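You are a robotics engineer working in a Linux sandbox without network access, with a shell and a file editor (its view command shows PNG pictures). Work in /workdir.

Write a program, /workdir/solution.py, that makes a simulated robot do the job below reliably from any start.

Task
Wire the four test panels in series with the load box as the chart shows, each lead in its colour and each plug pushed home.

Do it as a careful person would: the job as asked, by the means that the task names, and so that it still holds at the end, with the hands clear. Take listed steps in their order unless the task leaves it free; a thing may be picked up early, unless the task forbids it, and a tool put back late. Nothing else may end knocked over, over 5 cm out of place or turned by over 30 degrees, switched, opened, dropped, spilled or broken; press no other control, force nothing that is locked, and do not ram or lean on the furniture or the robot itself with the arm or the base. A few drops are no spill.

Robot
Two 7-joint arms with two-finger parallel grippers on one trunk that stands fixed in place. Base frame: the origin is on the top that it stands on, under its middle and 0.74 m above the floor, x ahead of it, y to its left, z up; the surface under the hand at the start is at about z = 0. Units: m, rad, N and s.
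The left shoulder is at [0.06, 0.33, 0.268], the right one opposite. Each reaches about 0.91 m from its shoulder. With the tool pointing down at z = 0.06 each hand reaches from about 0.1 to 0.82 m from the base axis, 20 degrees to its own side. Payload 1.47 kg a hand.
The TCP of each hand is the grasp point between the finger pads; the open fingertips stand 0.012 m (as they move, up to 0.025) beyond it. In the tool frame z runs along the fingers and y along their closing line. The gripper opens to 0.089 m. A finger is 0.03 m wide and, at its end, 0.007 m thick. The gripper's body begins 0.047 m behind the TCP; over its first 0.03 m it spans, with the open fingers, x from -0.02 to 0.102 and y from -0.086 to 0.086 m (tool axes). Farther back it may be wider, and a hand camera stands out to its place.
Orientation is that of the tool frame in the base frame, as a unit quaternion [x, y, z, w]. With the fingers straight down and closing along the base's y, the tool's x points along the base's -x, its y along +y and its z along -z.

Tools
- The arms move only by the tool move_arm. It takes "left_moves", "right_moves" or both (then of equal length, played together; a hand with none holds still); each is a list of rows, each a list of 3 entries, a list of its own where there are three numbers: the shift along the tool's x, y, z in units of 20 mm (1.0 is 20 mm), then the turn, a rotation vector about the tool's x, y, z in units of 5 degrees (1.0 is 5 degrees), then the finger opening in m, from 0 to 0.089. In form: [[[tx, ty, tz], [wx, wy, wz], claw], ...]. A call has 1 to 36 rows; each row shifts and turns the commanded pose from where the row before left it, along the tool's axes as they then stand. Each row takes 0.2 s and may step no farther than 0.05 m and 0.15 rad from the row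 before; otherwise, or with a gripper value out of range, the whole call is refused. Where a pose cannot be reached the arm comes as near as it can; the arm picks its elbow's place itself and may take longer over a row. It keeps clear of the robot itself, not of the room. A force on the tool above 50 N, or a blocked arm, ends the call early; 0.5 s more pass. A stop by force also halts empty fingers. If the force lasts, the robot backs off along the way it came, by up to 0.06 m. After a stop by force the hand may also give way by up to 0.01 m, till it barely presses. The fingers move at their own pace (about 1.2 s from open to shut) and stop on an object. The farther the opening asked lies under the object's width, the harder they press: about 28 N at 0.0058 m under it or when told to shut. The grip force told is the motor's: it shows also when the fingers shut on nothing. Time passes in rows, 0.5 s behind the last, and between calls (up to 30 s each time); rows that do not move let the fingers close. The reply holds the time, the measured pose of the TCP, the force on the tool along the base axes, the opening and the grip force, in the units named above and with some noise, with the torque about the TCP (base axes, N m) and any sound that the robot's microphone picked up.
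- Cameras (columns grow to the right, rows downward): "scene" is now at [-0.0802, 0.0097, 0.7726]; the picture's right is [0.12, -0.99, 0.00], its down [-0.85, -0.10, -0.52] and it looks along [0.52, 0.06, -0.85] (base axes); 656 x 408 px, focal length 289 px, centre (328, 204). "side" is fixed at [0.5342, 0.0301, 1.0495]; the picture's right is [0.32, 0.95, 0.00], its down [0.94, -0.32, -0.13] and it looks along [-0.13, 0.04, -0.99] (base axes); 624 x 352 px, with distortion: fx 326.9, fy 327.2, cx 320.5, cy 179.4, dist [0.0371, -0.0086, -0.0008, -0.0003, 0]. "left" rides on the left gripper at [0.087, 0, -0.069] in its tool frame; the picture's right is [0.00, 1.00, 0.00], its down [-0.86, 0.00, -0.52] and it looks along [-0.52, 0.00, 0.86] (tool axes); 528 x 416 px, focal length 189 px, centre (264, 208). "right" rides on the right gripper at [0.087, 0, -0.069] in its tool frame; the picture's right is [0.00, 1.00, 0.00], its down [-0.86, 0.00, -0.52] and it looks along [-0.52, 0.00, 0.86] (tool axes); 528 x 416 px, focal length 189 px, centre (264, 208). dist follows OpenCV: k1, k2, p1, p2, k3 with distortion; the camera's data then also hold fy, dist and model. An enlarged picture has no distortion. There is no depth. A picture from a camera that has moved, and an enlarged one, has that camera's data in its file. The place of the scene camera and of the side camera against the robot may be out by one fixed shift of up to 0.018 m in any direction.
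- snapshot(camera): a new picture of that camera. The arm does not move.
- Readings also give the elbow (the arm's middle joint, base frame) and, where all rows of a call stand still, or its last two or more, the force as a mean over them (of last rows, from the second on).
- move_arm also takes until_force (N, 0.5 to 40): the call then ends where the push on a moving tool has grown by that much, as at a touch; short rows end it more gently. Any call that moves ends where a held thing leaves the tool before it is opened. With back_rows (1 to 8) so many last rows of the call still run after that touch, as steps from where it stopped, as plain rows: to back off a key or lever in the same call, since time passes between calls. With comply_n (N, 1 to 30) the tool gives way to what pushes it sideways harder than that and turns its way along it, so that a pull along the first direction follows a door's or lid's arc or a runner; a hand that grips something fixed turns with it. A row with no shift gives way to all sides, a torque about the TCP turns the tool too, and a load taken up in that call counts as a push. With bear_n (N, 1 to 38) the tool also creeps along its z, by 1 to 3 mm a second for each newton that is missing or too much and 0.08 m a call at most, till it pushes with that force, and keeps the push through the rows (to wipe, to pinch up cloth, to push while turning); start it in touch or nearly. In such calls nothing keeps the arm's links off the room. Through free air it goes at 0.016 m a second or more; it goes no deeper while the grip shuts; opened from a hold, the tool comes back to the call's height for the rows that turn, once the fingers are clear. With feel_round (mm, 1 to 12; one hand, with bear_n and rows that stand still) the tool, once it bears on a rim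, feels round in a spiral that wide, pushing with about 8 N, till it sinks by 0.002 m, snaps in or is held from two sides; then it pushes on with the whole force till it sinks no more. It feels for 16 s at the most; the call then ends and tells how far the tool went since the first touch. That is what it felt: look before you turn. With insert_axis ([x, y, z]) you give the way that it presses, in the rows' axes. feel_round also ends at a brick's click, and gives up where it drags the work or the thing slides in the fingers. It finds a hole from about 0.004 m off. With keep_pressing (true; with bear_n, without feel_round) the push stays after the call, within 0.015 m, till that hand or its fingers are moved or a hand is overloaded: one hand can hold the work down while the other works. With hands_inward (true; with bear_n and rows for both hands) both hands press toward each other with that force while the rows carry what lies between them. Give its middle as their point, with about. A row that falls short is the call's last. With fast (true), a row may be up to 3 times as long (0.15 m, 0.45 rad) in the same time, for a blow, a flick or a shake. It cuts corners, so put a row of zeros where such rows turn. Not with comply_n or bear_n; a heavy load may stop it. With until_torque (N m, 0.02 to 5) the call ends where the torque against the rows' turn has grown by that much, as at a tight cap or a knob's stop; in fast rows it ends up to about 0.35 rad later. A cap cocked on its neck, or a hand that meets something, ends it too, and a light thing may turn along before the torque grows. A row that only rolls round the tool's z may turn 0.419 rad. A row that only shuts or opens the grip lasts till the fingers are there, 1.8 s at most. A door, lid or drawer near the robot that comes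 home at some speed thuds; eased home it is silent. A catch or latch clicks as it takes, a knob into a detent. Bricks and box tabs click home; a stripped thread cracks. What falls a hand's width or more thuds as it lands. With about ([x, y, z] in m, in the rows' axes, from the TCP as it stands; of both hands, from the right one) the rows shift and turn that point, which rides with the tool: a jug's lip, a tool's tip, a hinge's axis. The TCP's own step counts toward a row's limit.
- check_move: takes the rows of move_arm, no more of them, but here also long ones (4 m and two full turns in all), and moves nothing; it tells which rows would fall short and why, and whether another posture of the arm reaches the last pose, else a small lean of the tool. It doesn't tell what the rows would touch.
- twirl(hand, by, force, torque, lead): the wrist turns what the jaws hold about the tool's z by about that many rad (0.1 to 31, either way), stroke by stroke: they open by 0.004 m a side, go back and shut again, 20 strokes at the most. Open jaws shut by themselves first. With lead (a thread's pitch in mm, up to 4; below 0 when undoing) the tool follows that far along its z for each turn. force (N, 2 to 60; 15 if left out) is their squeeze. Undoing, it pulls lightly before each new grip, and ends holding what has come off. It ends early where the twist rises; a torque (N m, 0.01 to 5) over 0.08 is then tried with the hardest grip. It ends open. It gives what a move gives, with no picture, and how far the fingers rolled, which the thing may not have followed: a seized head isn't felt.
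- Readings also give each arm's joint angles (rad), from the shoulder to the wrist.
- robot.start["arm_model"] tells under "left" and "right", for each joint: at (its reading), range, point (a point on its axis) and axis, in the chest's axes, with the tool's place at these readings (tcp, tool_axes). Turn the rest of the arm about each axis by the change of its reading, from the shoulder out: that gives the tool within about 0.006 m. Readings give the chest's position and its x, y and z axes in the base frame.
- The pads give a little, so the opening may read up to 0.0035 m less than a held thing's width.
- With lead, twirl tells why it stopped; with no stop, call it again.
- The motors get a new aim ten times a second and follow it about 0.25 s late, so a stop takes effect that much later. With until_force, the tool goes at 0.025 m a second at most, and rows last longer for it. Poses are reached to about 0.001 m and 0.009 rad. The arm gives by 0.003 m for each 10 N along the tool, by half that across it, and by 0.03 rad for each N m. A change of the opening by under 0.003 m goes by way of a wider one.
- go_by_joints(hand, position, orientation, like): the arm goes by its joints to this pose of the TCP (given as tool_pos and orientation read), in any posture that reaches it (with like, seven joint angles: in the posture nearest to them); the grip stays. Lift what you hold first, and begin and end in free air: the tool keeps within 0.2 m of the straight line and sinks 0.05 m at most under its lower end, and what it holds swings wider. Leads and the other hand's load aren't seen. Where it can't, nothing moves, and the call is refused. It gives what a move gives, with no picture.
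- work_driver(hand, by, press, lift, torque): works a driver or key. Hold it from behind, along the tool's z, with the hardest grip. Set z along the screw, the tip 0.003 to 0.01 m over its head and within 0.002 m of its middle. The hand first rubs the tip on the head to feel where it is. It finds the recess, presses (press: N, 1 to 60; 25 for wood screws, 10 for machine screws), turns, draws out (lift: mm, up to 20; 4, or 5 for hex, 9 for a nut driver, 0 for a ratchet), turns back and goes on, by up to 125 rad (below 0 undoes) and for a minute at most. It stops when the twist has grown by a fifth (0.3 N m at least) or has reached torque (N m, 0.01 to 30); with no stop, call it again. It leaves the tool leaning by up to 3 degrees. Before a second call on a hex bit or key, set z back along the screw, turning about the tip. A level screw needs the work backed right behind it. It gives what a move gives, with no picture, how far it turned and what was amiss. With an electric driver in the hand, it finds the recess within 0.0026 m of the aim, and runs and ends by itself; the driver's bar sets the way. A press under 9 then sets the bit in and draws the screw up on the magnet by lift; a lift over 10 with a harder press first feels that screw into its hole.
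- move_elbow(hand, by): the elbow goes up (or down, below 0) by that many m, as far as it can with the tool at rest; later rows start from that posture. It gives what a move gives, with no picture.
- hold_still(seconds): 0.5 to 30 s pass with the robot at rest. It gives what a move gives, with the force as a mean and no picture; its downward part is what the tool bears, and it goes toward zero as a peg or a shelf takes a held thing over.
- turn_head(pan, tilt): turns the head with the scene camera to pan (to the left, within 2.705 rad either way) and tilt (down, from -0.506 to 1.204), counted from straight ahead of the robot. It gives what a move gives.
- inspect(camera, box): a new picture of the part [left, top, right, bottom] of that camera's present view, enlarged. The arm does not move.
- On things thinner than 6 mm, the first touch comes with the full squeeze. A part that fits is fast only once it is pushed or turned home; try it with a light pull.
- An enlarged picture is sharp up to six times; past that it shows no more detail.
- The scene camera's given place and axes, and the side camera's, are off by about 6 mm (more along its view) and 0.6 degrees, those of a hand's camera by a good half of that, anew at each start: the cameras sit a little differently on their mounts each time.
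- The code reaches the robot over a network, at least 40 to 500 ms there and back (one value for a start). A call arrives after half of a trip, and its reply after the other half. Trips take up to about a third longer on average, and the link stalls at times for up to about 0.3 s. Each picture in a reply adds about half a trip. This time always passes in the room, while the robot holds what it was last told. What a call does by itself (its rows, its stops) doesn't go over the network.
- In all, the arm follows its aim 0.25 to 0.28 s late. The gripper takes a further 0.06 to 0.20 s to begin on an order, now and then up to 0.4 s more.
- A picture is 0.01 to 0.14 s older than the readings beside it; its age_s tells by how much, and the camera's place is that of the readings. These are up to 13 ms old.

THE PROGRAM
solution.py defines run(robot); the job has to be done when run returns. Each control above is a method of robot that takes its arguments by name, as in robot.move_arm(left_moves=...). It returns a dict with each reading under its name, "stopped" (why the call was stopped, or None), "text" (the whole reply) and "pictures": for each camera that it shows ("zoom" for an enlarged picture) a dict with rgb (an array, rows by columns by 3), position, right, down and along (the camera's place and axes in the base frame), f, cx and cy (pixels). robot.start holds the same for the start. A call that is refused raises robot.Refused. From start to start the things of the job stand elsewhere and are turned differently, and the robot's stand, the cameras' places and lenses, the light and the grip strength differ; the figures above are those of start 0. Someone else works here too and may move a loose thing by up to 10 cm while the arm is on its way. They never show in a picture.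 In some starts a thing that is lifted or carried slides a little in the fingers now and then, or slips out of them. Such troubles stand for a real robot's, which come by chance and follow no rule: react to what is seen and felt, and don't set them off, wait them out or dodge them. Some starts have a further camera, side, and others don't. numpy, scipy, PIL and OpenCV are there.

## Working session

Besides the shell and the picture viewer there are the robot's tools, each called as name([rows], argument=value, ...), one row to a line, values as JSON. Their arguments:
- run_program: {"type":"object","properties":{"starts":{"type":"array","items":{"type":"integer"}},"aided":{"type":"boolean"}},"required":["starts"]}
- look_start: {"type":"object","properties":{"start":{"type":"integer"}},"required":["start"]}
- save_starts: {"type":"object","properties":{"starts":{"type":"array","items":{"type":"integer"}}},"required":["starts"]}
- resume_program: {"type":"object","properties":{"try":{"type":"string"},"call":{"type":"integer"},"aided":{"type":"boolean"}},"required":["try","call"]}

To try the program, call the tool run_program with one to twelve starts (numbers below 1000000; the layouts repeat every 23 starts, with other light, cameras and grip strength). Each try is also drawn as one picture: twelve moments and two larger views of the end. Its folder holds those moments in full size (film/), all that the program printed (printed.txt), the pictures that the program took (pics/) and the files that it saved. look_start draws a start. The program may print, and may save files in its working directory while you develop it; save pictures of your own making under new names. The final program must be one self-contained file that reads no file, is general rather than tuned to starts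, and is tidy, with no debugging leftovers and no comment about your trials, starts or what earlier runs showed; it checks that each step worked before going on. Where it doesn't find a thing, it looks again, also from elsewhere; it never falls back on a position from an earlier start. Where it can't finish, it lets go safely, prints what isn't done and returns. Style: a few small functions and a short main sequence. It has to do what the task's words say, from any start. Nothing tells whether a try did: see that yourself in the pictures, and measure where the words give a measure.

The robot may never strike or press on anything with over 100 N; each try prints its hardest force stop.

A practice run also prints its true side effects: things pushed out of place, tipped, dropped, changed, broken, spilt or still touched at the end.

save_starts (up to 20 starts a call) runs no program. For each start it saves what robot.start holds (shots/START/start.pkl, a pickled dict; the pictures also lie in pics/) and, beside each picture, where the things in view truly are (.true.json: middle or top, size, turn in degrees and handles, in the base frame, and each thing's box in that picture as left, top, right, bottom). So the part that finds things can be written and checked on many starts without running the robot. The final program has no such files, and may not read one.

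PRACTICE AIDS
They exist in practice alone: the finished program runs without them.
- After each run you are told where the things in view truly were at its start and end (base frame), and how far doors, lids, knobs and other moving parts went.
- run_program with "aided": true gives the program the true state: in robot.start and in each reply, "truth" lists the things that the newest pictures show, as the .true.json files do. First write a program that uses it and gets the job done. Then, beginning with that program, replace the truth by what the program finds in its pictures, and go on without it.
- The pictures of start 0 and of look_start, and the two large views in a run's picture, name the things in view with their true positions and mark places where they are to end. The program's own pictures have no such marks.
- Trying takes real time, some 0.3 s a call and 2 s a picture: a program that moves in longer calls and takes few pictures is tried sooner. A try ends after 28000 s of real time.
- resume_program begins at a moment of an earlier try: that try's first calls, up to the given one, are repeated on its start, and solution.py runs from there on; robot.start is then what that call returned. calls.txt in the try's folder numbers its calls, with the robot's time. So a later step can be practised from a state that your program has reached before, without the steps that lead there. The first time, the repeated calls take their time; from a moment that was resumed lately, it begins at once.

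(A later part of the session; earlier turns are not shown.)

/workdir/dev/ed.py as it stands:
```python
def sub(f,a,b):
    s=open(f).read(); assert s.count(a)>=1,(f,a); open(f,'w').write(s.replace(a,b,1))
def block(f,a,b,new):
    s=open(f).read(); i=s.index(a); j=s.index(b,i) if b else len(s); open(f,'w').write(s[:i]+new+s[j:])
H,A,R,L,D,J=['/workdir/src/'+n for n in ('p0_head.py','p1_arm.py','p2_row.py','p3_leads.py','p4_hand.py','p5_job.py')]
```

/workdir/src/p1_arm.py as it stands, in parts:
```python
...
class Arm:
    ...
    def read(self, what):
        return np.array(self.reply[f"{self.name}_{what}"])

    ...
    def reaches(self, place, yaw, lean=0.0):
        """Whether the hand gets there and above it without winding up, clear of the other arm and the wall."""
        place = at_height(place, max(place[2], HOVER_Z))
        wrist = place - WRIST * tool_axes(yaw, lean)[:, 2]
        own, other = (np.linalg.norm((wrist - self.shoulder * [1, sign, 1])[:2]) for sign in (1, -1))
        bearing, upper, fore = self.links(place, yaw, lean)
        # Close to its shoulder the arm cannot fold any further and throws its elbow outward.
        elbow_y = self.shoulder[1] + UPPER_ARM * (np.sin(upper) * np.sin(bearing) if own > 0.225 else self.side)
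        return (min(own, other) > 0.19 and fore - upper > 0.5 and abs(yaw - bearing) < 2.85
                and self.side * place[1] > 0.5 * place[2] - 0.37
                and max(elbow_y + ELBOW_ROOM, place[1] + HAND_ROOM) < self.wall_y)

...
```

```bash
cd /workdir && cat src/p4*.py src/p5*.py
```

```text
# ---------------------------------------------------------------- handling a plug

def check_grip(arm):
    if abs(arm.read("width") - PLUG_SIDE) > 0.002:
        raise Trouble("no plug sits squarely between the fingers")


def held_outline(arm, level):
    """Looks at the held plug against two backgrounds. Gives how far ahead its body and its pin seem to end."""
    ahead, aside = np.arange(0.014, 0.05, 0.0001), np.arange(-0.006, 0.00605, 0.0001)
    grid = np.stack(np.meshgrid(ahead, aside, level, indexing="ij"), axis=-1)[:, :, 0]
    edges = []
    for shift in (None, [0.012, 0.012, 0.0]):
        if shift:
            arm.move((arm.position + arm.axes @ shift, arm.axes), until_force=5)
        check_grip(arm)
        points = arm.position + grid @ arm.axes.T
        rgb = cv2.GaussianBlur(arm.look_at(points.reshape(-1, 3)).colours(points), (0, 0), 2)
        edges.append(np.linalg.norm(np.gradient(np.log(rgb + 15), axis=(0, 1)), axis=-1))
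    across_pin, along_pin = np.min(edges, axis=0)
    rims = np.min([across_pin[:220, np.abs(aside - middle) < 0.0007].mean(axis=1) for middle in (0.0034, -0.0034)], axis=0)
    front = np.flatnonzero((rims > 0.4 * rims.max()) & (rims == ndimage.maximum_filter1d(rims, 15)))[-1]
    stripes = np.log(along_pin[front:, np.abs(aside) < 0.0026].mean(axis=1) + 1e-6)
    plain, striped = np.percentile(stripes, 10), np.median(stripes[10:70])
    if striped - plain < 1.4:
        raise Trouble("the held plug's pin does not show")
    return ahead[front], ahead[front + np.argmax(np.cumsum(stripes - (plain + striped) / 2))]


def held_pin(arm, level):
    """Where the pin's tip is in tool axes and how far it points upward, for a plug gripped at this level."""
    def on_sight_line(ahead, down):
        eye_ahead, _, eye_down = CAMERA_IN_TOOL
        return eye_ahead + (ahead - eye_ahead) * (down - eye_down) / (level - eye_down)

    front, tip = held_outline(arm, level)
    pitches, rim = np.arange(-0.55, 0.35, 0.005), 0.41 * PLUG_SIDE
    face_down = level - PLUG_BODY * np.maximum(np.sin(pitches), 0)
    face_ahead = on_sight_line(front, face_down + rim * np.cos(pitches)) - rim * np.sin(pitches)
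    tip_down = face_down - PLUG_PIN * np.sin(pitches)
    best = np.argmin(np.abs(on_sight_line(tip, tip_down) - face_ahead - PLUG_PIN * np.cos(pitches)))
    pin = np.array([on_sight_line(tip, tip_down[best]), 0.0, tip_down[best]])
    log_held(arm, pin, pitches[best], 'level %.1f face %.1f' % (level * 1000, face_ahead[best] * 1000))  #D
    if not (-0.45 < pitches[best] < 0.21 and 0.015 < face_ahead[best] < 0.029):
        raise Trouble("the plug has shifted in the fingers")
    return pin, pitches[best]


def grip_plug(arm, plug, landing):
    """Comes down at the landing, brushes in to the plug and grips it. Gives its level along the tool."""
    axes = tool_axes(plug.yaw)
    low = FINGER_REACH + (0.005 if landing.ahead or landing.left else 0.0017)
    over = FINGER_REACH + PLUG_SIDE + 0.002

    def pose(ahead, left, z):
        return at_height(plug.point(ahead - GRIP_BEHIND, left), z), axes

    arm.move(pose(landing.ahead, landing.left, CARRY_Z - 0.01))
    arm.settle(*pose(landing.ahead, landing.left, CARRY_Z - 0.01))
    way = [pose(landing.ahead, landing.left, over), pose(landing.ahead, 0, over), pose(landing.ahead, 0, low),
           pose(0, 0, low)]
    arm.move(*way, step=0.005, until_force=5)
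    if np.linalg.norm(arm.position - way[-1][0]) > 0.0035:
        raise Trouble("the fingers met something on their way to a plug")
    arm.set_claw(0.0)
    check_grip(arm)
    level = arm.position[2] - PLUG_SIDE / 2
    if landing.draw_back:
        arm.move(pose(-landing.draw_back, 0, low + 0.001), step=0.005, until_force=6)
    return level


def grip_cable(arm, place, yaw):
    arm.swing(at_height(place, HOVER_Z), yaw)
    arm.claw = 0.016
    arm.move((at_height(place, CARRY_Z), tool_axes(yaw)))
    arm.settle(at_height(place, CARRY_Z), tool_axes(yaw))
    arm.move((at_height(place, FINGER_REACH + 0.0005), tool_axes(yaw)), step=0.004, until_force=4)
    arm.set_claw(0.0)
    if not 0.0007 < arm.read("width") < 0.006:
        raise Trouble("the fingers did not get hold of one cable")


def carry(arm, place, yaw):
    """Lifts what the hand holds over the plugged leads and takes it along. Gives way if its cable pulls."""
    lifted = at_height(arm.position, CARRY_Z)
    if not arm.move((lifted, arm.axes), (at_height(place, CARRY_Z), tool_axes(yaw)), step=0.02, until_force=5):
        arm.move((0.7 * arm.position + 0.3 * lifted, arm.axes), step=0.01)
        raise Trouble("a lead got caught or slipped out while it was carried")


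def lay_down(arm):
    """Lowers what the hand holds to the table, lets go of it and rises."""
    if arm.read("width") > 0.0015:
        arm.move((at_height(arm.position, FINGER_REACH + 0.003), arm.axes), step=0.005, until_force=3)
    let_go(arm)


def let_go(arm):
    arm.set_claw(AJAR)
    back = arm.position - 0.007 * at_height(arm.axes[:, 0], 0) + 0.006 * UP
    arm.move((back, arm.axes), (at_height(back, max(back[2], CARRY_Z)), arm.axes), step=0.01, until_force=8)
    arm.rise(HOVER_Z)


def push_home(arm, row, force):
    arm.rest(8, bear_n=force, insert_axis=(arm.axes.T @ row.inward).tolist())


def insert_plug(arm, row, socket, level):
    """From above and before a socket, sets the held plug's pin into it and pushes the plug on."""
    goal = row.sockets[socket]
    for _ in range(2):
        carry(arm, row.before(socket, 0.024) + 0.012 * row.left, row.yaw)
        pin, pitch = held_pin(arm, level)
        axes = tool_axes(row.yaw, -pitch)

        def depth():
            return (arm.position + arm.axes @ pin - goal) @ row.inward

        start = goal - 0.006 * row.inward - axes @ pin + 0.0005 * UP
        if not arm.move((start - 0.003 * row.inward, axes), (start, axes), step=0.005, until_force=5):
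            raise Trouble("the plug did not get down to its socket")
        arm.settle(start, axes)
        arm.move((arm.position + 0.02 * row.inward, arm.axes), step=0.0015, until_force=4)
        log('   touch depth', round(depth() * 1000, 1), (arm.position + arm.axes @ pin - goal) * 1000)  #D
        check_grip(arm)
        if depth() < 0.003:
            arm.rest(5, bear_n=15, feel_round=5, insert_axis=(arm.axes.T @ row.inward).tolist())
        if depth() > 0.003:
            push_home(arm, row, 18)
        log('   final depth', round(depth() * 1000, 1), (arm.position + arm.axes @ pin - goal) * 1000)  #D
        if "snap" in arm.sounds or depth() > 0.6 * PLUG_PIN:
            return
        arm.move((start - 0.012 * row.inward, axes), step=0.005)
    raise Trouble("a plug did not go into its socket")


def looks_home(arm, row, socket):
    """Looks straight down on a socket. Tells whether it has a plug whose body ends where it does when home."""
    rear = row.sockets[socket] - PLUG_BODY * row.inward
    poses = [(at_height(rear, HOVER_Z) - CAMERA_IN_TOOL[0] * heading(yaw), yaw)
             for yaw in row.yaw - arm.side * np.array([0, 0.6, -0.6, 1.2, -1.2, 1.8])]
    arm.swing(*max(poses, key=lambda pose: arm.reaches(*pose)))
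    plug = Plug("", rear, row.yaw)
    view = arm.look_at(plug.point(np.array([0.035, -0.035]), np.array([0.04, -0.04])))
    out, aside = np.arange(-0.02, 0.02, 0.0001), np.arange(-0.012, 0.01205, 0.0001)
    rgb = cv2.GaussianBlur(view.colours(plug.point(*np.meshgrid(-out, aside, indexing="ij"))), (0, 0), 2)
    steps = np.linalg.norm(np.gradient(np.log(rgb + 15), axis=1), axis=-1)
    flanks = np.min([steps[:, np.abs(aside - side * PLUG_SIDE / 2) < 0.0013].max(axis=1) for side in (1, -1)], axis=0)
    body = np.median(flanks[(out > -0.012) & (out < -0.002)])
    end = out[np.argmax(np.cumsum(np.minimum(flanks, body) - 0.5 * body))]
    log_home(row, socket, body, end)  #D
    return body > 0.02 and end < 0.001


def grip_seated(arm, row, socket):
    """Grips the plug in this socket by its rear. Tells whether there is one."""
    place, axes = row.before(socket, 0.005 - PLUG_PIN) + (FINGER_REACH - 0.006) * UP, tool_axes(row.yaw)
    arm.swing(at_height(place, HOVER_Z), row.yaw)
    arm.move((at_height(place, CARRY_Z), axes))
    arm.settle(at_height(place, CARRY_Z), axes)
    if not arm.move((place, axes), step=0.005, until_force=4):
        raise Trouble("the fingers met something on their way to a seated plug")
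    arm.set_claw(0.0)
    return arm.read("width") > PLUG_SIDE - 0.003


# ---------------------------------------------------------------- the job

@dataclass
class Landing:
    """Where the fingers come down, counted from their grip, and how far they draw a covered pin back."""
    ahead: float
    left: float
    draw_back: float


class Bench:
    """The robot at its bench, and which sockets it has filled."""

    def __init__(self, robot):
        self.robot = robot
        self.arms = [Arm(robot, "left"), Arm(robot, "right")]
        self.row = None
        self.filled = {}
        self.snapped = {}
        for arm in self.arms:
            arm.set_claw(AJAR)

    def use(self, arms):
        """Works with the first of these arms from now on, and parks the other."""
        if not arms:
            raise Trouble("no arm gets there")
        if arms[0] is not self.arm:
            self.arm.park()
        self.arm = arms[0]
        return self.arm

    def arms_for(self, *poses):
        """The arms that reach all these poses of place and yaw, the best placed first."""
        able = [arm for arm in self.arms if all(arm.reaches(*pose) for pose in poses)]
        return sorted(able, key=lambda arm: (
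            max(np.linalg.norm(place - arm.shoulder) for place, _ in poses) - 0.1 * (arm is self.arm)))

    def arms_to_take(self, table, plug, *poses):
        """The arms that can grip this plug where it lies and bring it to these poses."""
        return [arm for arm in self.arms_for((plug.point(-GRIP_BEHIND), plug.yaw), *poses)
                if plug.score and self.landing(table, plug, arm)]

    def at_socket(self, socket):
        return [(self.row.before(socket, gap), self.row.yaw) for gap in (-PLUG_PIN, 0.024)]

    def map_table(self, before, aside):
        eye = self.row.point(before, aside, 0.55)
        pose = eye - tool_axes(self.row.yaw) @ CAMERA_IN_TOOL, self.row.yaw
        arm = self.use(self.arms_for(pose) or [self.arms[int(eye[1] < 0)]])
        arm.swing_camera(eye, self.row.yaw)
        halves = [arm.look([left, 52, left + 198, 208]).picture for left in (66, 264)]
        view = View(dict(halves[0], rgb=np.hstack([half["rgb"] for half in halves])), arm.mount)
        return TableMap(view, self.row, view.origin - 0.13 * self.row.inward, np.array([0.22, 0.48]))

    def survey(self, colour):
        """Looks down on the table until all plugs of this colour are found and paired by their cables."""
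        sockets = [socket for wire in WIRES if wire[0] == colour for socket in wire[1:]]
        aside = 1.5 * self.row.aside(self.row.sockets[sockets]).mean()
        surveys = []
        for before, outward in ((0.06, 0.0), (-0.05, 0.14), (0.1, -0.14)):
            table = self.map_table(before, aside + outward * np.copysign(1, aside))
            seated = self.seated_plugs(table, colour)
            loose = find_plugs(table, colour, seated)
            plugs = seated + loose[:len(sockets) - len(seated)]
            join_plugs(table, plugs)
            log_survey(table, plugs, loose)  #D
            surveys.append((sum(plug.mate is not None for plug in plugs) + len(plugs), table, plugs))
            if surveys[-1][0] == 2 * len(sockets):
                break
        return max(surveys, key=lambda survey: survey[0])[1:]

    def seated_plugs(self, table, colour):
        """The seated plugs of this colour, each where it shows on the map."""
        return [Plug(colour, table.view.at_level(self.row.sockets[socket] - PLUG_BODY / 2 * self.row.inward,
                                                 PLUG_SIDE / 2), self.row.yaw, socket=socket)
                for socket in self.filled if self.filled[socket] == colour]

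    def room_for_hand(self, table, place, yaw):
        """Whether the hand, down on the table there, keeps off the boxes, the seated plugs and the wall."""
        hand = Plug("", place, yaw)
        outline = hand.point(np.array([0.12, 0.12, 0.03, 0.03, -0.07, -0.07]),
                             np.array([0.03, -0.03, 0.075, -0.075, 0.04, -0.04]))
        return (self.row.distance(hand.point(*patch((-16, 16), (-47, 47)))).min() > 0.004
                and self.row.distance(outline[2:4] - 0.03 * self.row.inward).min() > 0
                and not hand.covers(self.row.sockets[list(self.filled)] - PLUG_BODY * self.row.inward, 0.027, 0.042).any()
                and not table.sample(table.off_table, outline).any())

    def landing(self, table, plug, arm):
        """The nearest place from which the fingers get to the plug without trapping a cable, or None."""
        clutter = table.clutter(plug, plug.cable[:25])
        bulky = ndimage.binary_opening(clutter, np.ones((7, 7)))
        ahead, left = patch((-17, 17), (-21, 21))

        def covered(layer, shift_ahead, shift_left):
            return table.sample(layer, plug.point(ahead + shift_ahead - GRIP_BEHIND, left + shift_left)).sum() > 8

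        pin_covered = table.sample(clutter, plug.point(*patch((10, 32), (-12, 12)))).sum() > 12
        shifts = itertools.product(np.arange(-48, 53, 4) / 1000, np.arange(-40, 41, 5) / 1000)
        for shift in sorted(shifts, key=lambda shift: abs(shift[0]) + 2 * abs(shift[1])):
            landing = Landing(*shift, draw_back=(0.025 - min(shift[0], 0)) * (pin_covered or shift[0] < 0))
            stops = [plug.point(a - GRIP_BEHIND, b) for a, b in (shift, (shift[0], 0), (0, 0), (-landing.draw_back, 0))]
            if (not covered(clutter, *shift) and not covered(bulky, shift[0], 0)
                    and all(self.room_for_hand(table, stop, plug.yaw) and arm.reaches(stop, plug.yaw) for stop in stops)):
                return landing
        return None

    def put_aside(self, table, plug, socket, slack=0.0):
        """Lays a plug, held so far along its cable, in the nearest clear place on its own side of its mate."""
        row, arm = self.row, self.arm
        yaw = row.yaw if slack < 0.1 else np.arctan2(arm.axes[1, 0], arm.axes[0, 0])
        side = 1 if socket in [wire[1] for wire in WIRES] else -1
        others = cKDTree(np.vstack([table.grid[table.clutter(plug, plug.cable)], row.sockets])[:, :2])
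        behind = min(slack, 0.08) * row.inward
        spots = [row.point(before, aside) - behind for before, aside in patch((8, 26), (-42, 42)).T * 10]

        def merit(spot):
            place, away = spot + behind, np.linalg.norm(spot - plug.place)
            mate = plug.mate.place if plug.mate else plug.cable[-1]
            return (min(others.query(place[:2])[0], 0.04) + 0.6 * min(away - slack, 0.04) - 0.12 * away
                    + min(0.3 - slack - np.linalg.norm(spot - mate), 0) + 0.2 * min(side * (place - mate) @ row.left, 0.06)
                    + bool(self.arms_for((place, row.yaw), *self.at_socket(socket))))

        carry(arm, max((spot for spot in spots if arm.reaches(spot, yaw)), default=arm.position, key=merit), yaw)
        lay_down(arm)

    def pick(self, arms, plug):
        """Looks at a plug from close by and takes it. Gives its level along the tool."""
        arm = self.use(arms)
        arm.swing(at_height(plug.point(-GRIP_BEHIND), HOVER_Z), plug.yaw)
        view = arm.look_at(plug.point(np.array([0.075, 0.075, -0.09]), np.array([0.08, -0.08, 0.0])))
        table = TableMap(view, self.row, plug.place, np.array([0.12, 0.12]))
        near = [other for other in find_plugs(table, plug.colour, self.seated_plugs(table, plug.colour), least=0.85)
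                if plug.covers(other.place, 0.025, 0.009) and abs(wrap(other.yaw - plug.yaw)) < 0.4]
        if not near:
            log_pick(table, plug, None)  #D
            raise Trouble(f"a {plug.colour} plug is no longer where it was seen")
        near[0].cable = trace_cable(table, near[0], [])[None][1]
        landing = self.landing(table, near[0], arm)
        log_pick(table, near[0], landing)  #D
        if landing is None:
            raise Trouble(f"there is no room to grip a {plug.colour} plug")
        return grip_plug(arm, near[0], landing)

    def draw_out(self, table, plug, socket, failures):
        """Takes a plug that cannot be gripped where it lies by its cable, and lays it in the clear."""
        holds = []
        for rank, index in enumerate(np.roll(np.arange(4, len(plug.cable) - 15, 2), -3 * failures)):
            along = plug.cable[index - 3] - plug.cable[index + 3]
            grip = Plug(plug.colour, plug.cable[index], np.arctan2(along[1], along[0]))
            if index > 18:
                grip.yaw = wrap(2 * grip.yaw) / 2
            if (self.arms_for((grip.place, grip.yaw)) and self.room_for_hand(table, grip.place, grip.yaw)
                    and table.sample(table.shows[plug.colour], plug.cable[index - 3:index + 4]).min() > 0.4):
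                clutter = table.clutter(plug, plug.cable[max(index - 15, 0):index + 15])
                holds.append((rank + table.sample(clutter, grip.point(*patch((-18, 18), (-17, 17)))).sum(), index, grip))
        if not holds:
            raise Trouble(f"there is no room to grip a {plug.colour} lead")
        _, index, grip = min(holds)
        log('DRAW OUT', index, grip.place, grip.yaw)  #D
        grip_cable(self.use(self.arms_for((grip.place, grip.yaw))), grip.place, grip.yaw)
        self.put_aside(table, plug, socket, slack=0.025 + CABLE_STEP * index)

    def plug_in(self, table, plug, socket, failures):
        """Brings a loose plug into its socket, or else to a better place for the next attempt."""
        log('PLUG_IN', plug.colour, plug.place, round(np.degrees(plug.yaw)), '->', socket)  #D
        direct = self.arms_to_take(table, plug, *self.at_socket(socket))
        arms = direct or self.arms_to_take(table, plug)
        if failures % 4 == 3 or not arms:
            return self.draw_out(table, plug, socket, failures)
        arm, level = arms[0], self.pick(arms, plug)
        if not direct:
            return self.put_aside(table, plug, socket)
        lane = self.row.before(socket, np.clip(self.row.distance(arm.position) - PIN_AHEAD, 0.024, 0.08))
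        if arm.reaches(lane, self.row.yaw):
            carry(arm, lane, self.row.yaw)
        arm.sounds = ""
        try:
            insert_plug(arm, self.row, socket, level)
        except Trouble:
            check_grip(arm)
            self.put_aside(table, plug, socket)
            raise
        self.filled[socket], self.snapped[socket] = plug.colour, "snap" in arm.sounds
        let_go(arm)
        if not self.snapped[socket]:
            self.see_home(socket)

    def see_home(self, socket):
        """Pushes the plug in this socket once more unless it looks home. Tells whether it is home."""
        arm = self.use(self.arms_for(*self.at_socket(socket)))
        if looks_home(arm, self.row, socket):
            return True
        arm.sounds = ""
        if grip_seated(arm, self.row, socket):
            push_home(arm, self.row, 22)
            self.snapped[socket] |= "snap" in arm.sounds
        else:
            del self.filled[socket]
        let_go(arm)
        return socket in self.filled and self.snapped[socket]

    def unplug(self, table, plug):
        log('UNPLUG', plug.socket)  #D
        arm = self.use(self.arms_for(*self.at_socket(plug.socket)))
        grip_seated(arm, self.row, plug.socket)
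        arm.move((arm.position - 0.025 * self.row.inward, arm.axes), step=0.002)
        del self.filled[plug.socket]
        check_grip(arm)
        self.put_aside(table, plug, plug.socket)

    def choose(self, table, wire, plugs, failures):
        """The plug to move next for this wire, and its socket. A lead's ends must not cross, or it twists."""
        colour, left, right = wire
        for plug in plugs:
            if plug.socket in (left, right):
                return plug.mate or hidden_mate(plug), left + right - plug.socket
        leads = [(plug, plug.mate or hidden_mate(plug)) for plug in plugs if plug.socket is None]
        leads = [sorted(lead, key=lambda plug: -plug.curl - 3 * self.row.aside(plug.place))
                 for lead in leads if lead[1].socket is None]
        if not leads:
            raise Trouble(f"no free {colour} lead was found")
        lead = max(leads, key=lambda lead: self.row.side_of(wire) * self.row.aside(lead[0].place + lead[1].place))

        def bother(end):
            across = (self.row.before(wire[1 + end]) - lead[1 - end].place) * (-1) ** end
            return (20 * max(0.07 - across @ self.row.left, 0) + 2 * max(np.linalg.norm(across) - 0.22, 0)
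                    + 2 * (not lead[end].score) + 0.6 * (not self.arms_to_take(table, lead[end])))

        end = sorted((0, 1), key=bother)[failures // 2 % 2]
        return lead[end], wire[1 + end]

    def make_way(self, wire, failures):
        """Moves a plug of this wire's lead away from where the inner loops go. Tells whether none had to."""
        row, side = self.row, self.row.side_of(wire)
        table, plugs = self.survey(wire[0])
        plugs.sort(key=lambda plug: side * row.aside(plug.place))
        outward = [side * row.aside(plug.place) for plug in plugs]
        if failures > 1 or not plugs or outward[0] > 0.27 or row.distance(plugs[0].place) > 0.25:
            return True
        plug, aside = (plugs[-1], 0.40) if outward[-1] < 0.36 else (plugs[0], 0.31)
        log('MAKE WAY', plug.colour, np.round(outward, 3), aside)  #D
        spots = [(row.point(before, side * (aside - less)), row.yaw)
                 for less in (0, 0.025) for before in (np.clip(row.distance(plug.place), 0.1, 0.13), 0.075)]
        spot = max(spots, key=lambda spot: bool(self.arms_to_take(table, plug, spot)))
        self.pick(self.arms_to_take(table, plug, spot), plug)
        carry(self.arm, *spot)
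        lay_down(self.arm)
        return False

    def lay_wire(self, wire, failures):
        """Takes the next step that this wire needs. Tells whether it needed none."""
        table, plugs = self.survey(wire[0])
        ends = [plug for plug in plugs if plug.socket in wire[1:]]
        astray = [end for end in ends if end.mate and end.mate not in ends
                  and (len(ends) == 2 or end.mate.socket is not None)]
        if astray:
            self.unplug(table, astray[-1])
        elif len(ends) < 2:
            self.plug_in(table, *self.choose(table, wire, plugs, failures), failures)
        return len(ends) == 2 and not astray

    def check_wire(self, wire, failures):
        """Tells whether one lead joins this wire's sockets with both plugs home, and else works on that."""
        return self.lay_wire(wire, failures) and all([self.see_home(socket) for socket in wire[1:]])

    def persist(self, step, wire, most=12):
        """Repeats a step until it finds nothing left to do. Tells whether that was so from the first."""
        failures = 0
        for count in range(most):
            try:
                if step(wire, failures):
                    return count == 0
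                failures = 0
            except (Trouble, self.robot.Refused) as trouble:
                print(f"Trying again: {trouble}.")
                log('TROUBLE', trouble)  #D
                failures += 1
                self.free_hand()
        return False

    def free_hand(self):
        if self.arm.claw < AJAR:
            lay_down(self.arm)
        self.arm.rise(HOVER_Z)

    def clear_hands(self):
        self.free_hand()
        for arm in self.arms:
            arm.park()


def wire_up(bench):
    """Lays all leads, then goes over them until all are right. Gives the wires that were not seen to be."""
    bench.clear_hands()
    bench.row = measure_row(bench.arms, spot_row(bench.robot))
    for wire in WIRES[3:]:
        bench.persist(bench.make_way, wire, most=4)
    for wire in WIRES:
        bench.persist(bench.lay_wire, wire)
    for _ in range(3):
        doubtful = [wire for wire in WIRES if not bench.persist(bench.check_wire, wire, most=8)]
        if not doubtful:
            break
    return doubtful


def run(robot):
    bench, undone = Bench(robot), WIRES
    try:
        undone = wire_up(bench)
    except (Trouble, robot.Refused) as trouble:
        print(f"Giving up: {trouble}.")
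        log('TROUBLE FATAL', trouble)  #D
    try:
        bench.clear_hands()
    except (Trouble, robot.Refused) as trouble:
        print(f"The hands are not parked: {trouble}.")
    for colour, first, second in undone:
        print(f"Not done: the {colour} lead between sockets {first + 1} and {second + 1} from the left.")
    if not undone:
        print("All five leads are in and every plug is home.")
    log_end(bench)  #D
```

```bash
cd /workdir && cat src/p2*.py src/p3*.py; cat dev/build.sh; cat dev/sum.py
```

```text
# ---------------------------------------------------------------- the boxes

class Row:
    """The ten sockets. A plug goes into one along its yaw."""

    def __init__(self, red_discs):
        along = red_discs[0] - red_discs[-1]
        self.yaw = np.arctan2(-along[0], along[1])
        self.inward, self.left = heading(self.yaw), heading(self.yaw + np.pi / 2)
        self.sockets = np.array([disc - gap * self.left for disc in red_discs for gap in (0, SOCKET_GAP)])
        self.middle = at_height(self.sockets.mean(axis=0), 0)

    def point(self, before, left, z=0.0):
        return self.middle - before * self.inward + left * self.left + z * UP

    def before(self, socket, gap=0.012):
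        """Where the fingers are while the pin that they hold stands so far before this socket."""
        return self.sockets[socket] - (gap + PIN_AHEAD) * self.inward

    def aside(self, points):
        return (points - self.middle) @ self.left

    def side_of(self, wire):
        return np.copysign(1, self.aside(self.sockets[list(wire[1:])]).sum())

    def distance(self, points):
        """How far these points are from the block of boxes, seen from above."""
        before = (self.middle - points) @ self.inward
        beside = np.abs(self.aside(points)) - 2 * BOX_PITCH - BOX_WIDTH / 2
        return np.hypot(np.maximum(before, 0), np.maximum(beside, 0))


def redness(rgb):
    return (rgb[..., 0] - rgb[..., 1]) / (rgb[..., 0] + rgb[..., 1] + 20)


def spot_row(robot):
    """Finds the boxes roughly with the head camera, by their red discs and red plus signs."""
    x, y = np.meshgrid(np.arange(0.3, 0.7, 0.004), np.arange(-0.3, 0.3, 0.004))
    middle = np.stack([x, y, np.full_like(x, SOCKET_Z)], axis=-1)
    for pan, tilt in ((0.0, 0.75), (0.3, 0.9), (-0.3, 0.9)):
        robot.turn_head(pan=pan, tilt=tilt)
        bench = np.array([[0.35, 0.55, 0], [0.35, -0.55, 0], [0.7, 0, BOX_HEIGHT]])
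        view = View(take_picture(robot, "scene", box_around(View(take_picture(robot, "scene")), bench)))
        red = ramp(redness(cv2.GaussianBlur(view.rgb.astype(np.float32), (0, 0), 1.0)), 0.08, 0.33)
        finds = []
        for yaw in np.radians(np.arange(-25, 26)):
            steps = np.outer(BOX_PITCH * np.arange(2, -3, -1), heading(yaw + np.pi / 2))
            marks = np.vstack([steps, steps + 0.017 * heading(yaw) + (BOX_HEIGHT - SOCKET_Z) * UP])
            score = np.mean([cv2.remap(red, view.project(middle + mark).astype(np.float32), None, cv2.INTER_LINEAR)
                             for mark in marks], axis=0)
            finds.append((score.max(), middle.reshape(-1, 3)[score.argmax()] + steps))
        score, discs = max(finds, key=lambda find: find[0])
        log('row', score, discs[2])  #D
        if score > 0.5:
            return Row(discs)
    raise Trouble("the boxes were not found")


def red_disc_pixel(view, guess, row):
    """The middle of the red socket disc near guess, or None unless all of it shows."""
    across, up = np.meshgrid(np.arange(-0.04, 0.04, 0.00025), np.arange(-0.06, 0.06, 0.00025))
    grid = guess + across[..., None] * row.left + up[..., None] * UP
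    colours = cv2.GaussianBlur(view.colours(grid), (0, 0), 1.5)
    red = (colours[..., 0] - colours[..., 1]) * view.sees(grid)
    mask = red > 0.6 * np.median(red[view.sees(grid)]) + 0.4 * np.percentile(red, 97)
    outlines, _ = cv2.findContours(mask.astype(np.uint8), cv2.RETR_EXTERNAL, cv2.CHAIN_APPROX_NONE)
    for outline in outlines:
        area = cv2.contourArea(outline)
        if not 0.6 < area * 0.00025 ** 2 / (np.pi * DISC_RADIUS ** 2) < 1.7:
            continue
        (u, v), sizes, angle = cv2.fitEllipse(outline)
        oval = cv2.ellipse(np.zeros(mask.shape, np.uint8), ((u, v), sizes, angle), 1, -1) > 0
        blob = cv2.drawContours(np.zeros(mask.shape, np.uint8), [outline], 0, 1, -1) > 0
        if np.sum(oval ^ blob) < 0.045 * area and mask[blob].mean() > 0.87:
            return view.project(grid[0, 0] + 0.00025 * (u * row.left + v * UP))
    return None


def fit_discs(sightings, discs):
    """Fits the red discs and both camera mounts to sightings of (hand, box, picture, pixel)."""
    def misfit(values):
        places, mounts = values[:15].reshape(5, 3), values[15:].reshape(2, 6)
        seen = [(View(picture, mounts[hand]).project(places[box]) - pixel) / picture["f"] / 0.001
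                for hand, box, picture, pixel in sightings]
        return np.r_[np.ravel(seen), (places[:, 2] - SOCKET_Z) / 0.0005,
                     np.ravel(mounts / np.repeat([0.01, 0.02], 3))]

    fit = least_squares(misfit, np.r_[np.ravel(discs), np.zeros(12)], loss="soft_l1", x_scale=0.001)
    return fit.x[:15].reshape(5, 3), fit.x[15:].reshape(2, 6), fit.fun[:2 * len(sightings)]


def measure_row(arms, row):
    """Looks at the red discs from several sides with each hand; that also trues the hand cameras."""
    looks = [(90, 0, 0.16, 0.28, 0.28), (90, 0, 0.10, 0.17, 0.22), (0, 35, 0.11, 0.0, 0.26),
             (-90, 30, 0.11, 0.03, 0.25), (-90, 0, 0.16, -0.02, 0.28)]
    pictures = []
    for hand, arm in enumerate(arms):
        arm.wall_y = row.middle[1] + WALL_FROM_MIDDLE
        for turn, lean, before, aside, z in looks:
            try:
                arm.swing_camera(row.point(before, SOCKET_GAP / 2 + arm.side * aside, z),
                                 row.yaw + arm.side * np.radians(turn), np.radians(lean))
                pictures.append((hand, arm.look().picture))
            except (Trouble, arm.robot.Refused) as trouble:
                print(f"Leaving out one view of the sockets: {trouble}.")
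                log('TROUBLE', trouble)  #D
        arm.park()
    for _ in range(2):
        sightings = []
        for (hand, picture), (box, disc) in itertools.product(pictures, enumerate(row.sockets[::2])):
            view = View(picture, arms[hand].mount)
            pixel = red_disc_pixel(view, disc, row) if view.sees(disc) else None
            if pixel is not None:
                sightings.append((hand, box, picture, pixel))
        if min(np.bincount([sighting[0] for sighting in sightings], minlength=2)) < 6:
            raise Trouble("the sockets were not seen clearly")
        discs, mounts, misfit = fit_discs(sightings, row.sockets[::2])
        log('cal', len(sightings), np.sqrt(np.mean(misfit ** 2)), np.abs(misfit).max(), discs.T.ravel(), 'MOUNT', mounts.round(5).tolist())  #D
        row = Row(discs)
        for arm, mount in zip(arms, mounts):
            arm.mount, arm.wall_y = mount, row.middle[1] + WALL_FROM_MIDDLE
    return row


# ---------------------------------------------------------------- the leads

@dataclass(eq=False)
class Plug:
    colour: str
    place: np.ndarray
    yaw: float
    score: float = 1.0
    socket: int = None
    mate: "Plug" = None
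    cable: np.ndarray = None
    curl: float = 0.0

    def point(self, ahead, left=0.0):
        return (self.place + np.multiply.outer(ahead, heading(self.yaw))
                + np.multiply.outer(left, heading(self.yaw + np.pi / 2)))

    def covers(self, points, along, across):
        offsets = points - self.place
        return (np.abs(offsets @ heading(self.yaw)) < along) & (np.abs(offsets @ heading(self.yaw + np.pi / 2)) < across)


def ramp(values, none, full):
    return np.clip((values - none) / (full - none), 0, 1)


class TableMap:
    """A view laid flat on the table, with how strongly each cell shows each colour of lead."""
    CELL = 0.001

    def __init__(self, view, row, middle, half_size):
        self.view = view
        self.corner = middle[:2] - half_size
        x, y = np.meshgrid(*(np.arange(0, 2 * half, self.CELL) for half in half_size), indexing="ij")
        self.grid = np.stack([x, y, 0 * x], axis=-1) + at_height(self.corner, PLUG_SIDE / 2)
        beside_boxes = (row.distance(self.grid) > 0.001) & (row.distance(view.at_level(self.grid, BOX_HEIGHT)) > 0.001)
        self.seen = view.sees(self.grid) & beside_boxes
        self.rgb = view.colours(self.grid)
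        usual = np.median(self.rgb[self.seen & (row.distance(self.grid) < 0.3)], axis=0)
        tint = cv2.blur(self.rgb, (5, 5)) / usual
        foreign = ndimage.minimum_filter((tint[..., 2] > 1.17 * tint[..., 0]) & beside_boxes, 41)
        self.off_table = ndimage.maximum_filter(foreign, 53) & self.seen
        self.seen &= ~self.off_table
        ground = cv2.medianBlur(np.where(self.seen[..., None], self.rgb, usual).astype(np.uint8), 61) + 1.0
        red, green, blue = np.moveaxis(cv2.GaussianBlur(self.rgb, (0, 0), 0.6) / ground, -1, 0)
        self.shows = {"blue": ramp(blue - red, 0.12, 0.55) * ramp(blue, 0.5, 0.8) * self.seen,
                      "red": ramp(red - green, 0.08, 0.38) * self.seen,
                      "black": ramp(red, 0.68, 0.46) * ramp(blue - red, 0.5, 0.3) * ramp(red - green, 0.2, 0.08)
                      * self.seen}
        self.anything = np.clip(sum(self.shows.values()), 0, 1)

    def sample(self, layer, points):
        cells = np.moveaxis((points[..., :2] - self.corner) / self.CELL, -1, 0)
        return ndimage.map_coordinates(layer, cells, order=1, output=float)

    def clutter(self, plug, own_cable):
        """The cells that show something other than this plug and this stretch of its cable."""
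        taken = self.anything > 0.5
        points = self.grid[taken]
        body = cKDTree(plug.point(np.linspace(-0.02, 0.01, 16))[:, :2]).query(points[:, :2])[0]
        line = np.vstack([plug.point(np.linspace(0.01, 0.028, 10)), own_cable])
        taken[taken] = (body > 0.0105) & (cKDTree(line[:, :2]).query(points[:, :2])[0] > 0.0045)
        return taken


def patch(ahead, left):
    """Points a millimetre apart over a rectangle given by its bounds in mm, as ahead and left in m."""
    return np.reshape(np.meshgrid(np.arange(ahead[0], ahead[1] + 0.5), np.arange(left[0], left[1] + 0.5)),
                      (2, -1)) / 1000


PLUG_PATTERN = [
    (1.00, patch((-13, 13), (-5.5, 5.5))),
    (0.15, patch((10, 13), (-5.5, 5.5))),
    (0.30, patch((-32, -16), (-1, 1))),
    (-0.35, patch((15.5, 20), (-6, 6))),
    (-0.15, patch((20, 30), (-1, 1))),
    (-0.35, np.hstack([patch((-13, 13), (8, 12)), patch((-13, 13), (-12, -8))])),
    (-0.25, np.hstack([patch((-22, -16), (5, 8)), patch((-22, -16), (-8, -5))])),
]


def plug_kernel(yaw):
    kernel = np.zeros((71, 71), np.float32)
    for weight, (ahead, left) in PLUG_PATTERN:
        cells = Plug("", np.zeros(3), yaw).point(ahead, left)[:, :2] / TableMap.CELL + 35
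        low = np.floor(cells).astype(int)
        for corner in itertools.product((0, 1), repeat=2):
            share = np.prod(1 - np.abs(cells - low - corner), axis=1)
            np.add.at(kernel, tuple((low + corner).T), weight * share / len(cells))
    return kernel


def find_plugs(table, colour, seated, least=1.0):
    """The plugs of this colour that lie on the table, the clearest first."""
    layer = table.shows[colour].astype(np.float32)
    for plug in seated:
        layer[plug.covers(table.grid, 0.024, 0.008)] = 0.5
    yaws = np.radians(np.arange(-180, 180, 4))
    scores = np.array([cv2.filter2D(layer, -1, plug_kernel(yaw), borderType=cv2.BORDER_CONSTANT)
                       for yaw in yaws])
    best, plugs = scores.max(axis=0), []
    while best.max() > least:
        cell = np.unravel_index(best.argmax(), best.shape)
        by_yaw = scores[:, cell[0], cell[1]]
        weights = np.maximum(by_yaw - by_yaw.max() + 0.06, 0)
        plugs.append(Plug(colour, table.grid[cell], np.angle(weights @ np.exp(1j * yaws)), best[cell]))
        best[plugs[-1].covers(table.grid, 0.024, 0.0105)] = 0
    return plugs


def trace_cable(table, plug, others):
    """Follows the cable from a plug for its known length, along all smooth ways at once.

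    Gives the cheapest way as (cost, points, curl) for each other plug as its end, and for any end under None.
    """
    step, turns = CABLE_STEP, np.array([0, 0.05, -0.05, 0.13, -0.13, 0.25, -0.25, 0.45, -0.45])
    layer = np.maximum(table.shows[plug.colour], np.maximum(0.55 * table.anything, 0.4 * ~table.seen))
    layer = cv2.GaussianBlur(layer, (0, 0), 0.8)
    tail = -PLUG_BODY / 2 - PLUG_BOOT
    places, yaws, costs = plug.point(np.array([tail])), np.array([plug.yaw + np.pi]), np.zeros(1)
    history, ends = [], {}
    for count in range(1, int(1.15 * CABLE_LENGTH / step)):
        parents = np.repeat(np.arange(len(costs)), len(turns))
        turn = np.tile(turns, len(costs))
        yaws = yaws[parents] + turn
        places = places[parents] + step * np.column_stack([np.cos(yaws), np.sin(yaws), 0 * yaws])
        costs = costs[parents] + 10 * turn ** 2 + 3 * (1 - table.sample(layer, places)) ** 2
        order = np.argsort(costs)
        cells = np.round(np.column_stack([places[order, :2] / 0.0015, yaws[order] / 0.07])) @ [1e8, 1e4, 1]
        keep = order[np.sort(np.unique(cells, return_index=True)[1])[:2500]]
        places, yaws, costs = places[keep], yaws[keep], costs[keep]
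        history.append((places, parents[keep]))
        length_cost = ((count * step - CABLE_LENGTH) / 0.01) ** 2
        for other in [None, *others]:
            total = costs + length_cost
            if other:
                total = total + (np.sum((places - other.point(tail)) ** 2, axis=1) / 0.003 ** 2
                                 + (wrap(yaws - other.yaw) / 0.3) ** 2)
            if other not in ends or total.min() < ends[other][0]:
                ends[other] = total.min(), count, total.argmin(), yaws[total.argmin()] - plug.yaw - np.pi
    ways = {}
    for other, (cost, count, index, curl) in ends.items():
        points = []
        for places, parents in reversed(history[:count]):
            points.append(places[index])
            index = parents[index]
        ways[other] = cost, np.array(points[::-1]), curl
    return ways


def pairings(plugs):
    """Every way to join plugs in twos, where a plug may also stay alone (joined to None)."""
    if not plugs:
        yield []
        return
    for mate in [None, *plugs[1:]]:
        for rest in pairings([plug for plug in plugs[1:] if plug is not mate]):
            yield [(plugs[0], mate), *rest]


def join_plugs(table, plugs):
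    """Gives each plug its cable and the plug at that cable's other end."""
    ways = {plug: trace_cable(table, plug, [other for other in plugs if other is not plug]) for plug in plugs}

    def cost(a, b):
        if b is None:
            return 13
        as_laid = any({a.socket, b.socket} == set(wire[1:]) for wire in WIRES)
        return 8 * np.log((ways[a][b][0] + ways[b][a][0]) / 8) - 15 * as_laid

    best = min(pairings(plugs), key=lambda pairs: sum(cost(*pair) for pair in pairs))
    for plug, mate in best + [(b, a) for a, b in best if b]:
        plug.mate = mate
        plug.cable, plug.curl = ways[plug][mate][1:]
        plug.cost = ways[plug][mate][0]  #D
        plug.certainty = min([sum(cost(*q) for q in pairs) for pairs in pairings(plugs) if (plug, mate) not in pairs and (mate, plug) not in pairs], default=99) - sum(cost(*q) for q in best)  #D


def hidden_mate(plug):
    """A stand-in for the unseen plug at the far end of this plug's cable."""
    along = plug.cable[-1] - plug.cable[-4]
    yaw = np.arctan2(along[1], along[0])
    return Plug(plug.colour, plug.cable[-1] + (PLUG_BOOT + PLUG_BODY / 2) * heading(yaw), yaw, score=0.0,
                mate=plug, cable=plug.cable[::-1], curl=-plug.curl)


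#!/bin/bash
cd /workdir
if [ "$1" = final ]; then cat src/p*.py | grep -v '#D$' > solution.py; else cat src/p*.py dev/wrap.py > solution.py; fi
python3 -m py_compile solution.py && wc -l solution.py; date
import sys,glob,re,collections
for d in sorted(glob.glob(f'/workdir/runs/{sys.argv[1]}_*'),key=lambda d:int(d.split('start')[1])):
    L=open(d+'/log.txt').read().split('\n'); n=0; ev=[]; outs=[]; ends=[]; fm=0; ey=0
    for l in L:
        m=re.match(r'(\d+) ',l)
        if m:
            n=int(m.group(1)); f=re.search(r' F \[(.*?)\]',l)
            if f: fm=max(fm,sum(float(x)**2 for x in f.group(1).split(','))**.5)
            f=re.search(r' ey (\S+)',l)
            if f: ey=max(ey,abs(float(f.group(1))))
            if 'leant' in l: ev.append((n,'LEANT'))
            if 'thud' in l: ev.append((n,'THUD'))
            if 'REFUSED' in l: ev.append((n,'REFUSED'))
            if 'see_home>push_home' in l: ev.append((n,'REPUSH'))
            if 'out of reach' in l: ev.append((n,'OUT-OF-REACH'))
        if l.startswith('TROUBLE'): ev.append((n,l[8:48]))
        if l.startswith(('DRAW','UNPLUG','MAKE')): ev.append((n,l[:8]))
        if l.startswith('HOME'): outs.append(float(l.split('out ')[1].split()[0]))
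        if l.startswith('END'):
            v=[float(x) for x in re.search(r'\[(.*?)\]',l).group(1).split()]; ends.append(l.split()[2][-1] if abs(v[0]+12)<2.2 and abs(v[1])<3 and abs(v[2])<2 else '_')
    g=collections.defaultdict(list)
    for k,e in ev: g[e].append(k)
    print(d.split('_start')[1],'OK' if ''.join(ends)=='deeedkeeek' else 'ends:'+''.join(ends),'calls',n,L[-2][:20],'F%.0f ey%.2f'%(fm,ey),'out',(min(outs),max(outs)) if outs else '','; '.join(f"{e} {v[:5]}{'+%d'%(len(v)-5) if len(v)>5 else ''}" for e,v in g.items()))
```

```bash
cd /workdir && python3 - <<'E'
exec(open('/workdir/dev/ed.py').read())
sub(A,"return (min(own, other) > 0.19 and fore","return (own > 0.19 and other > 0.175 and fore")
E
dev/build.sh
```

```text
1119 solution.py
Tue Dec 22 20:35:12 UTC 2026
```

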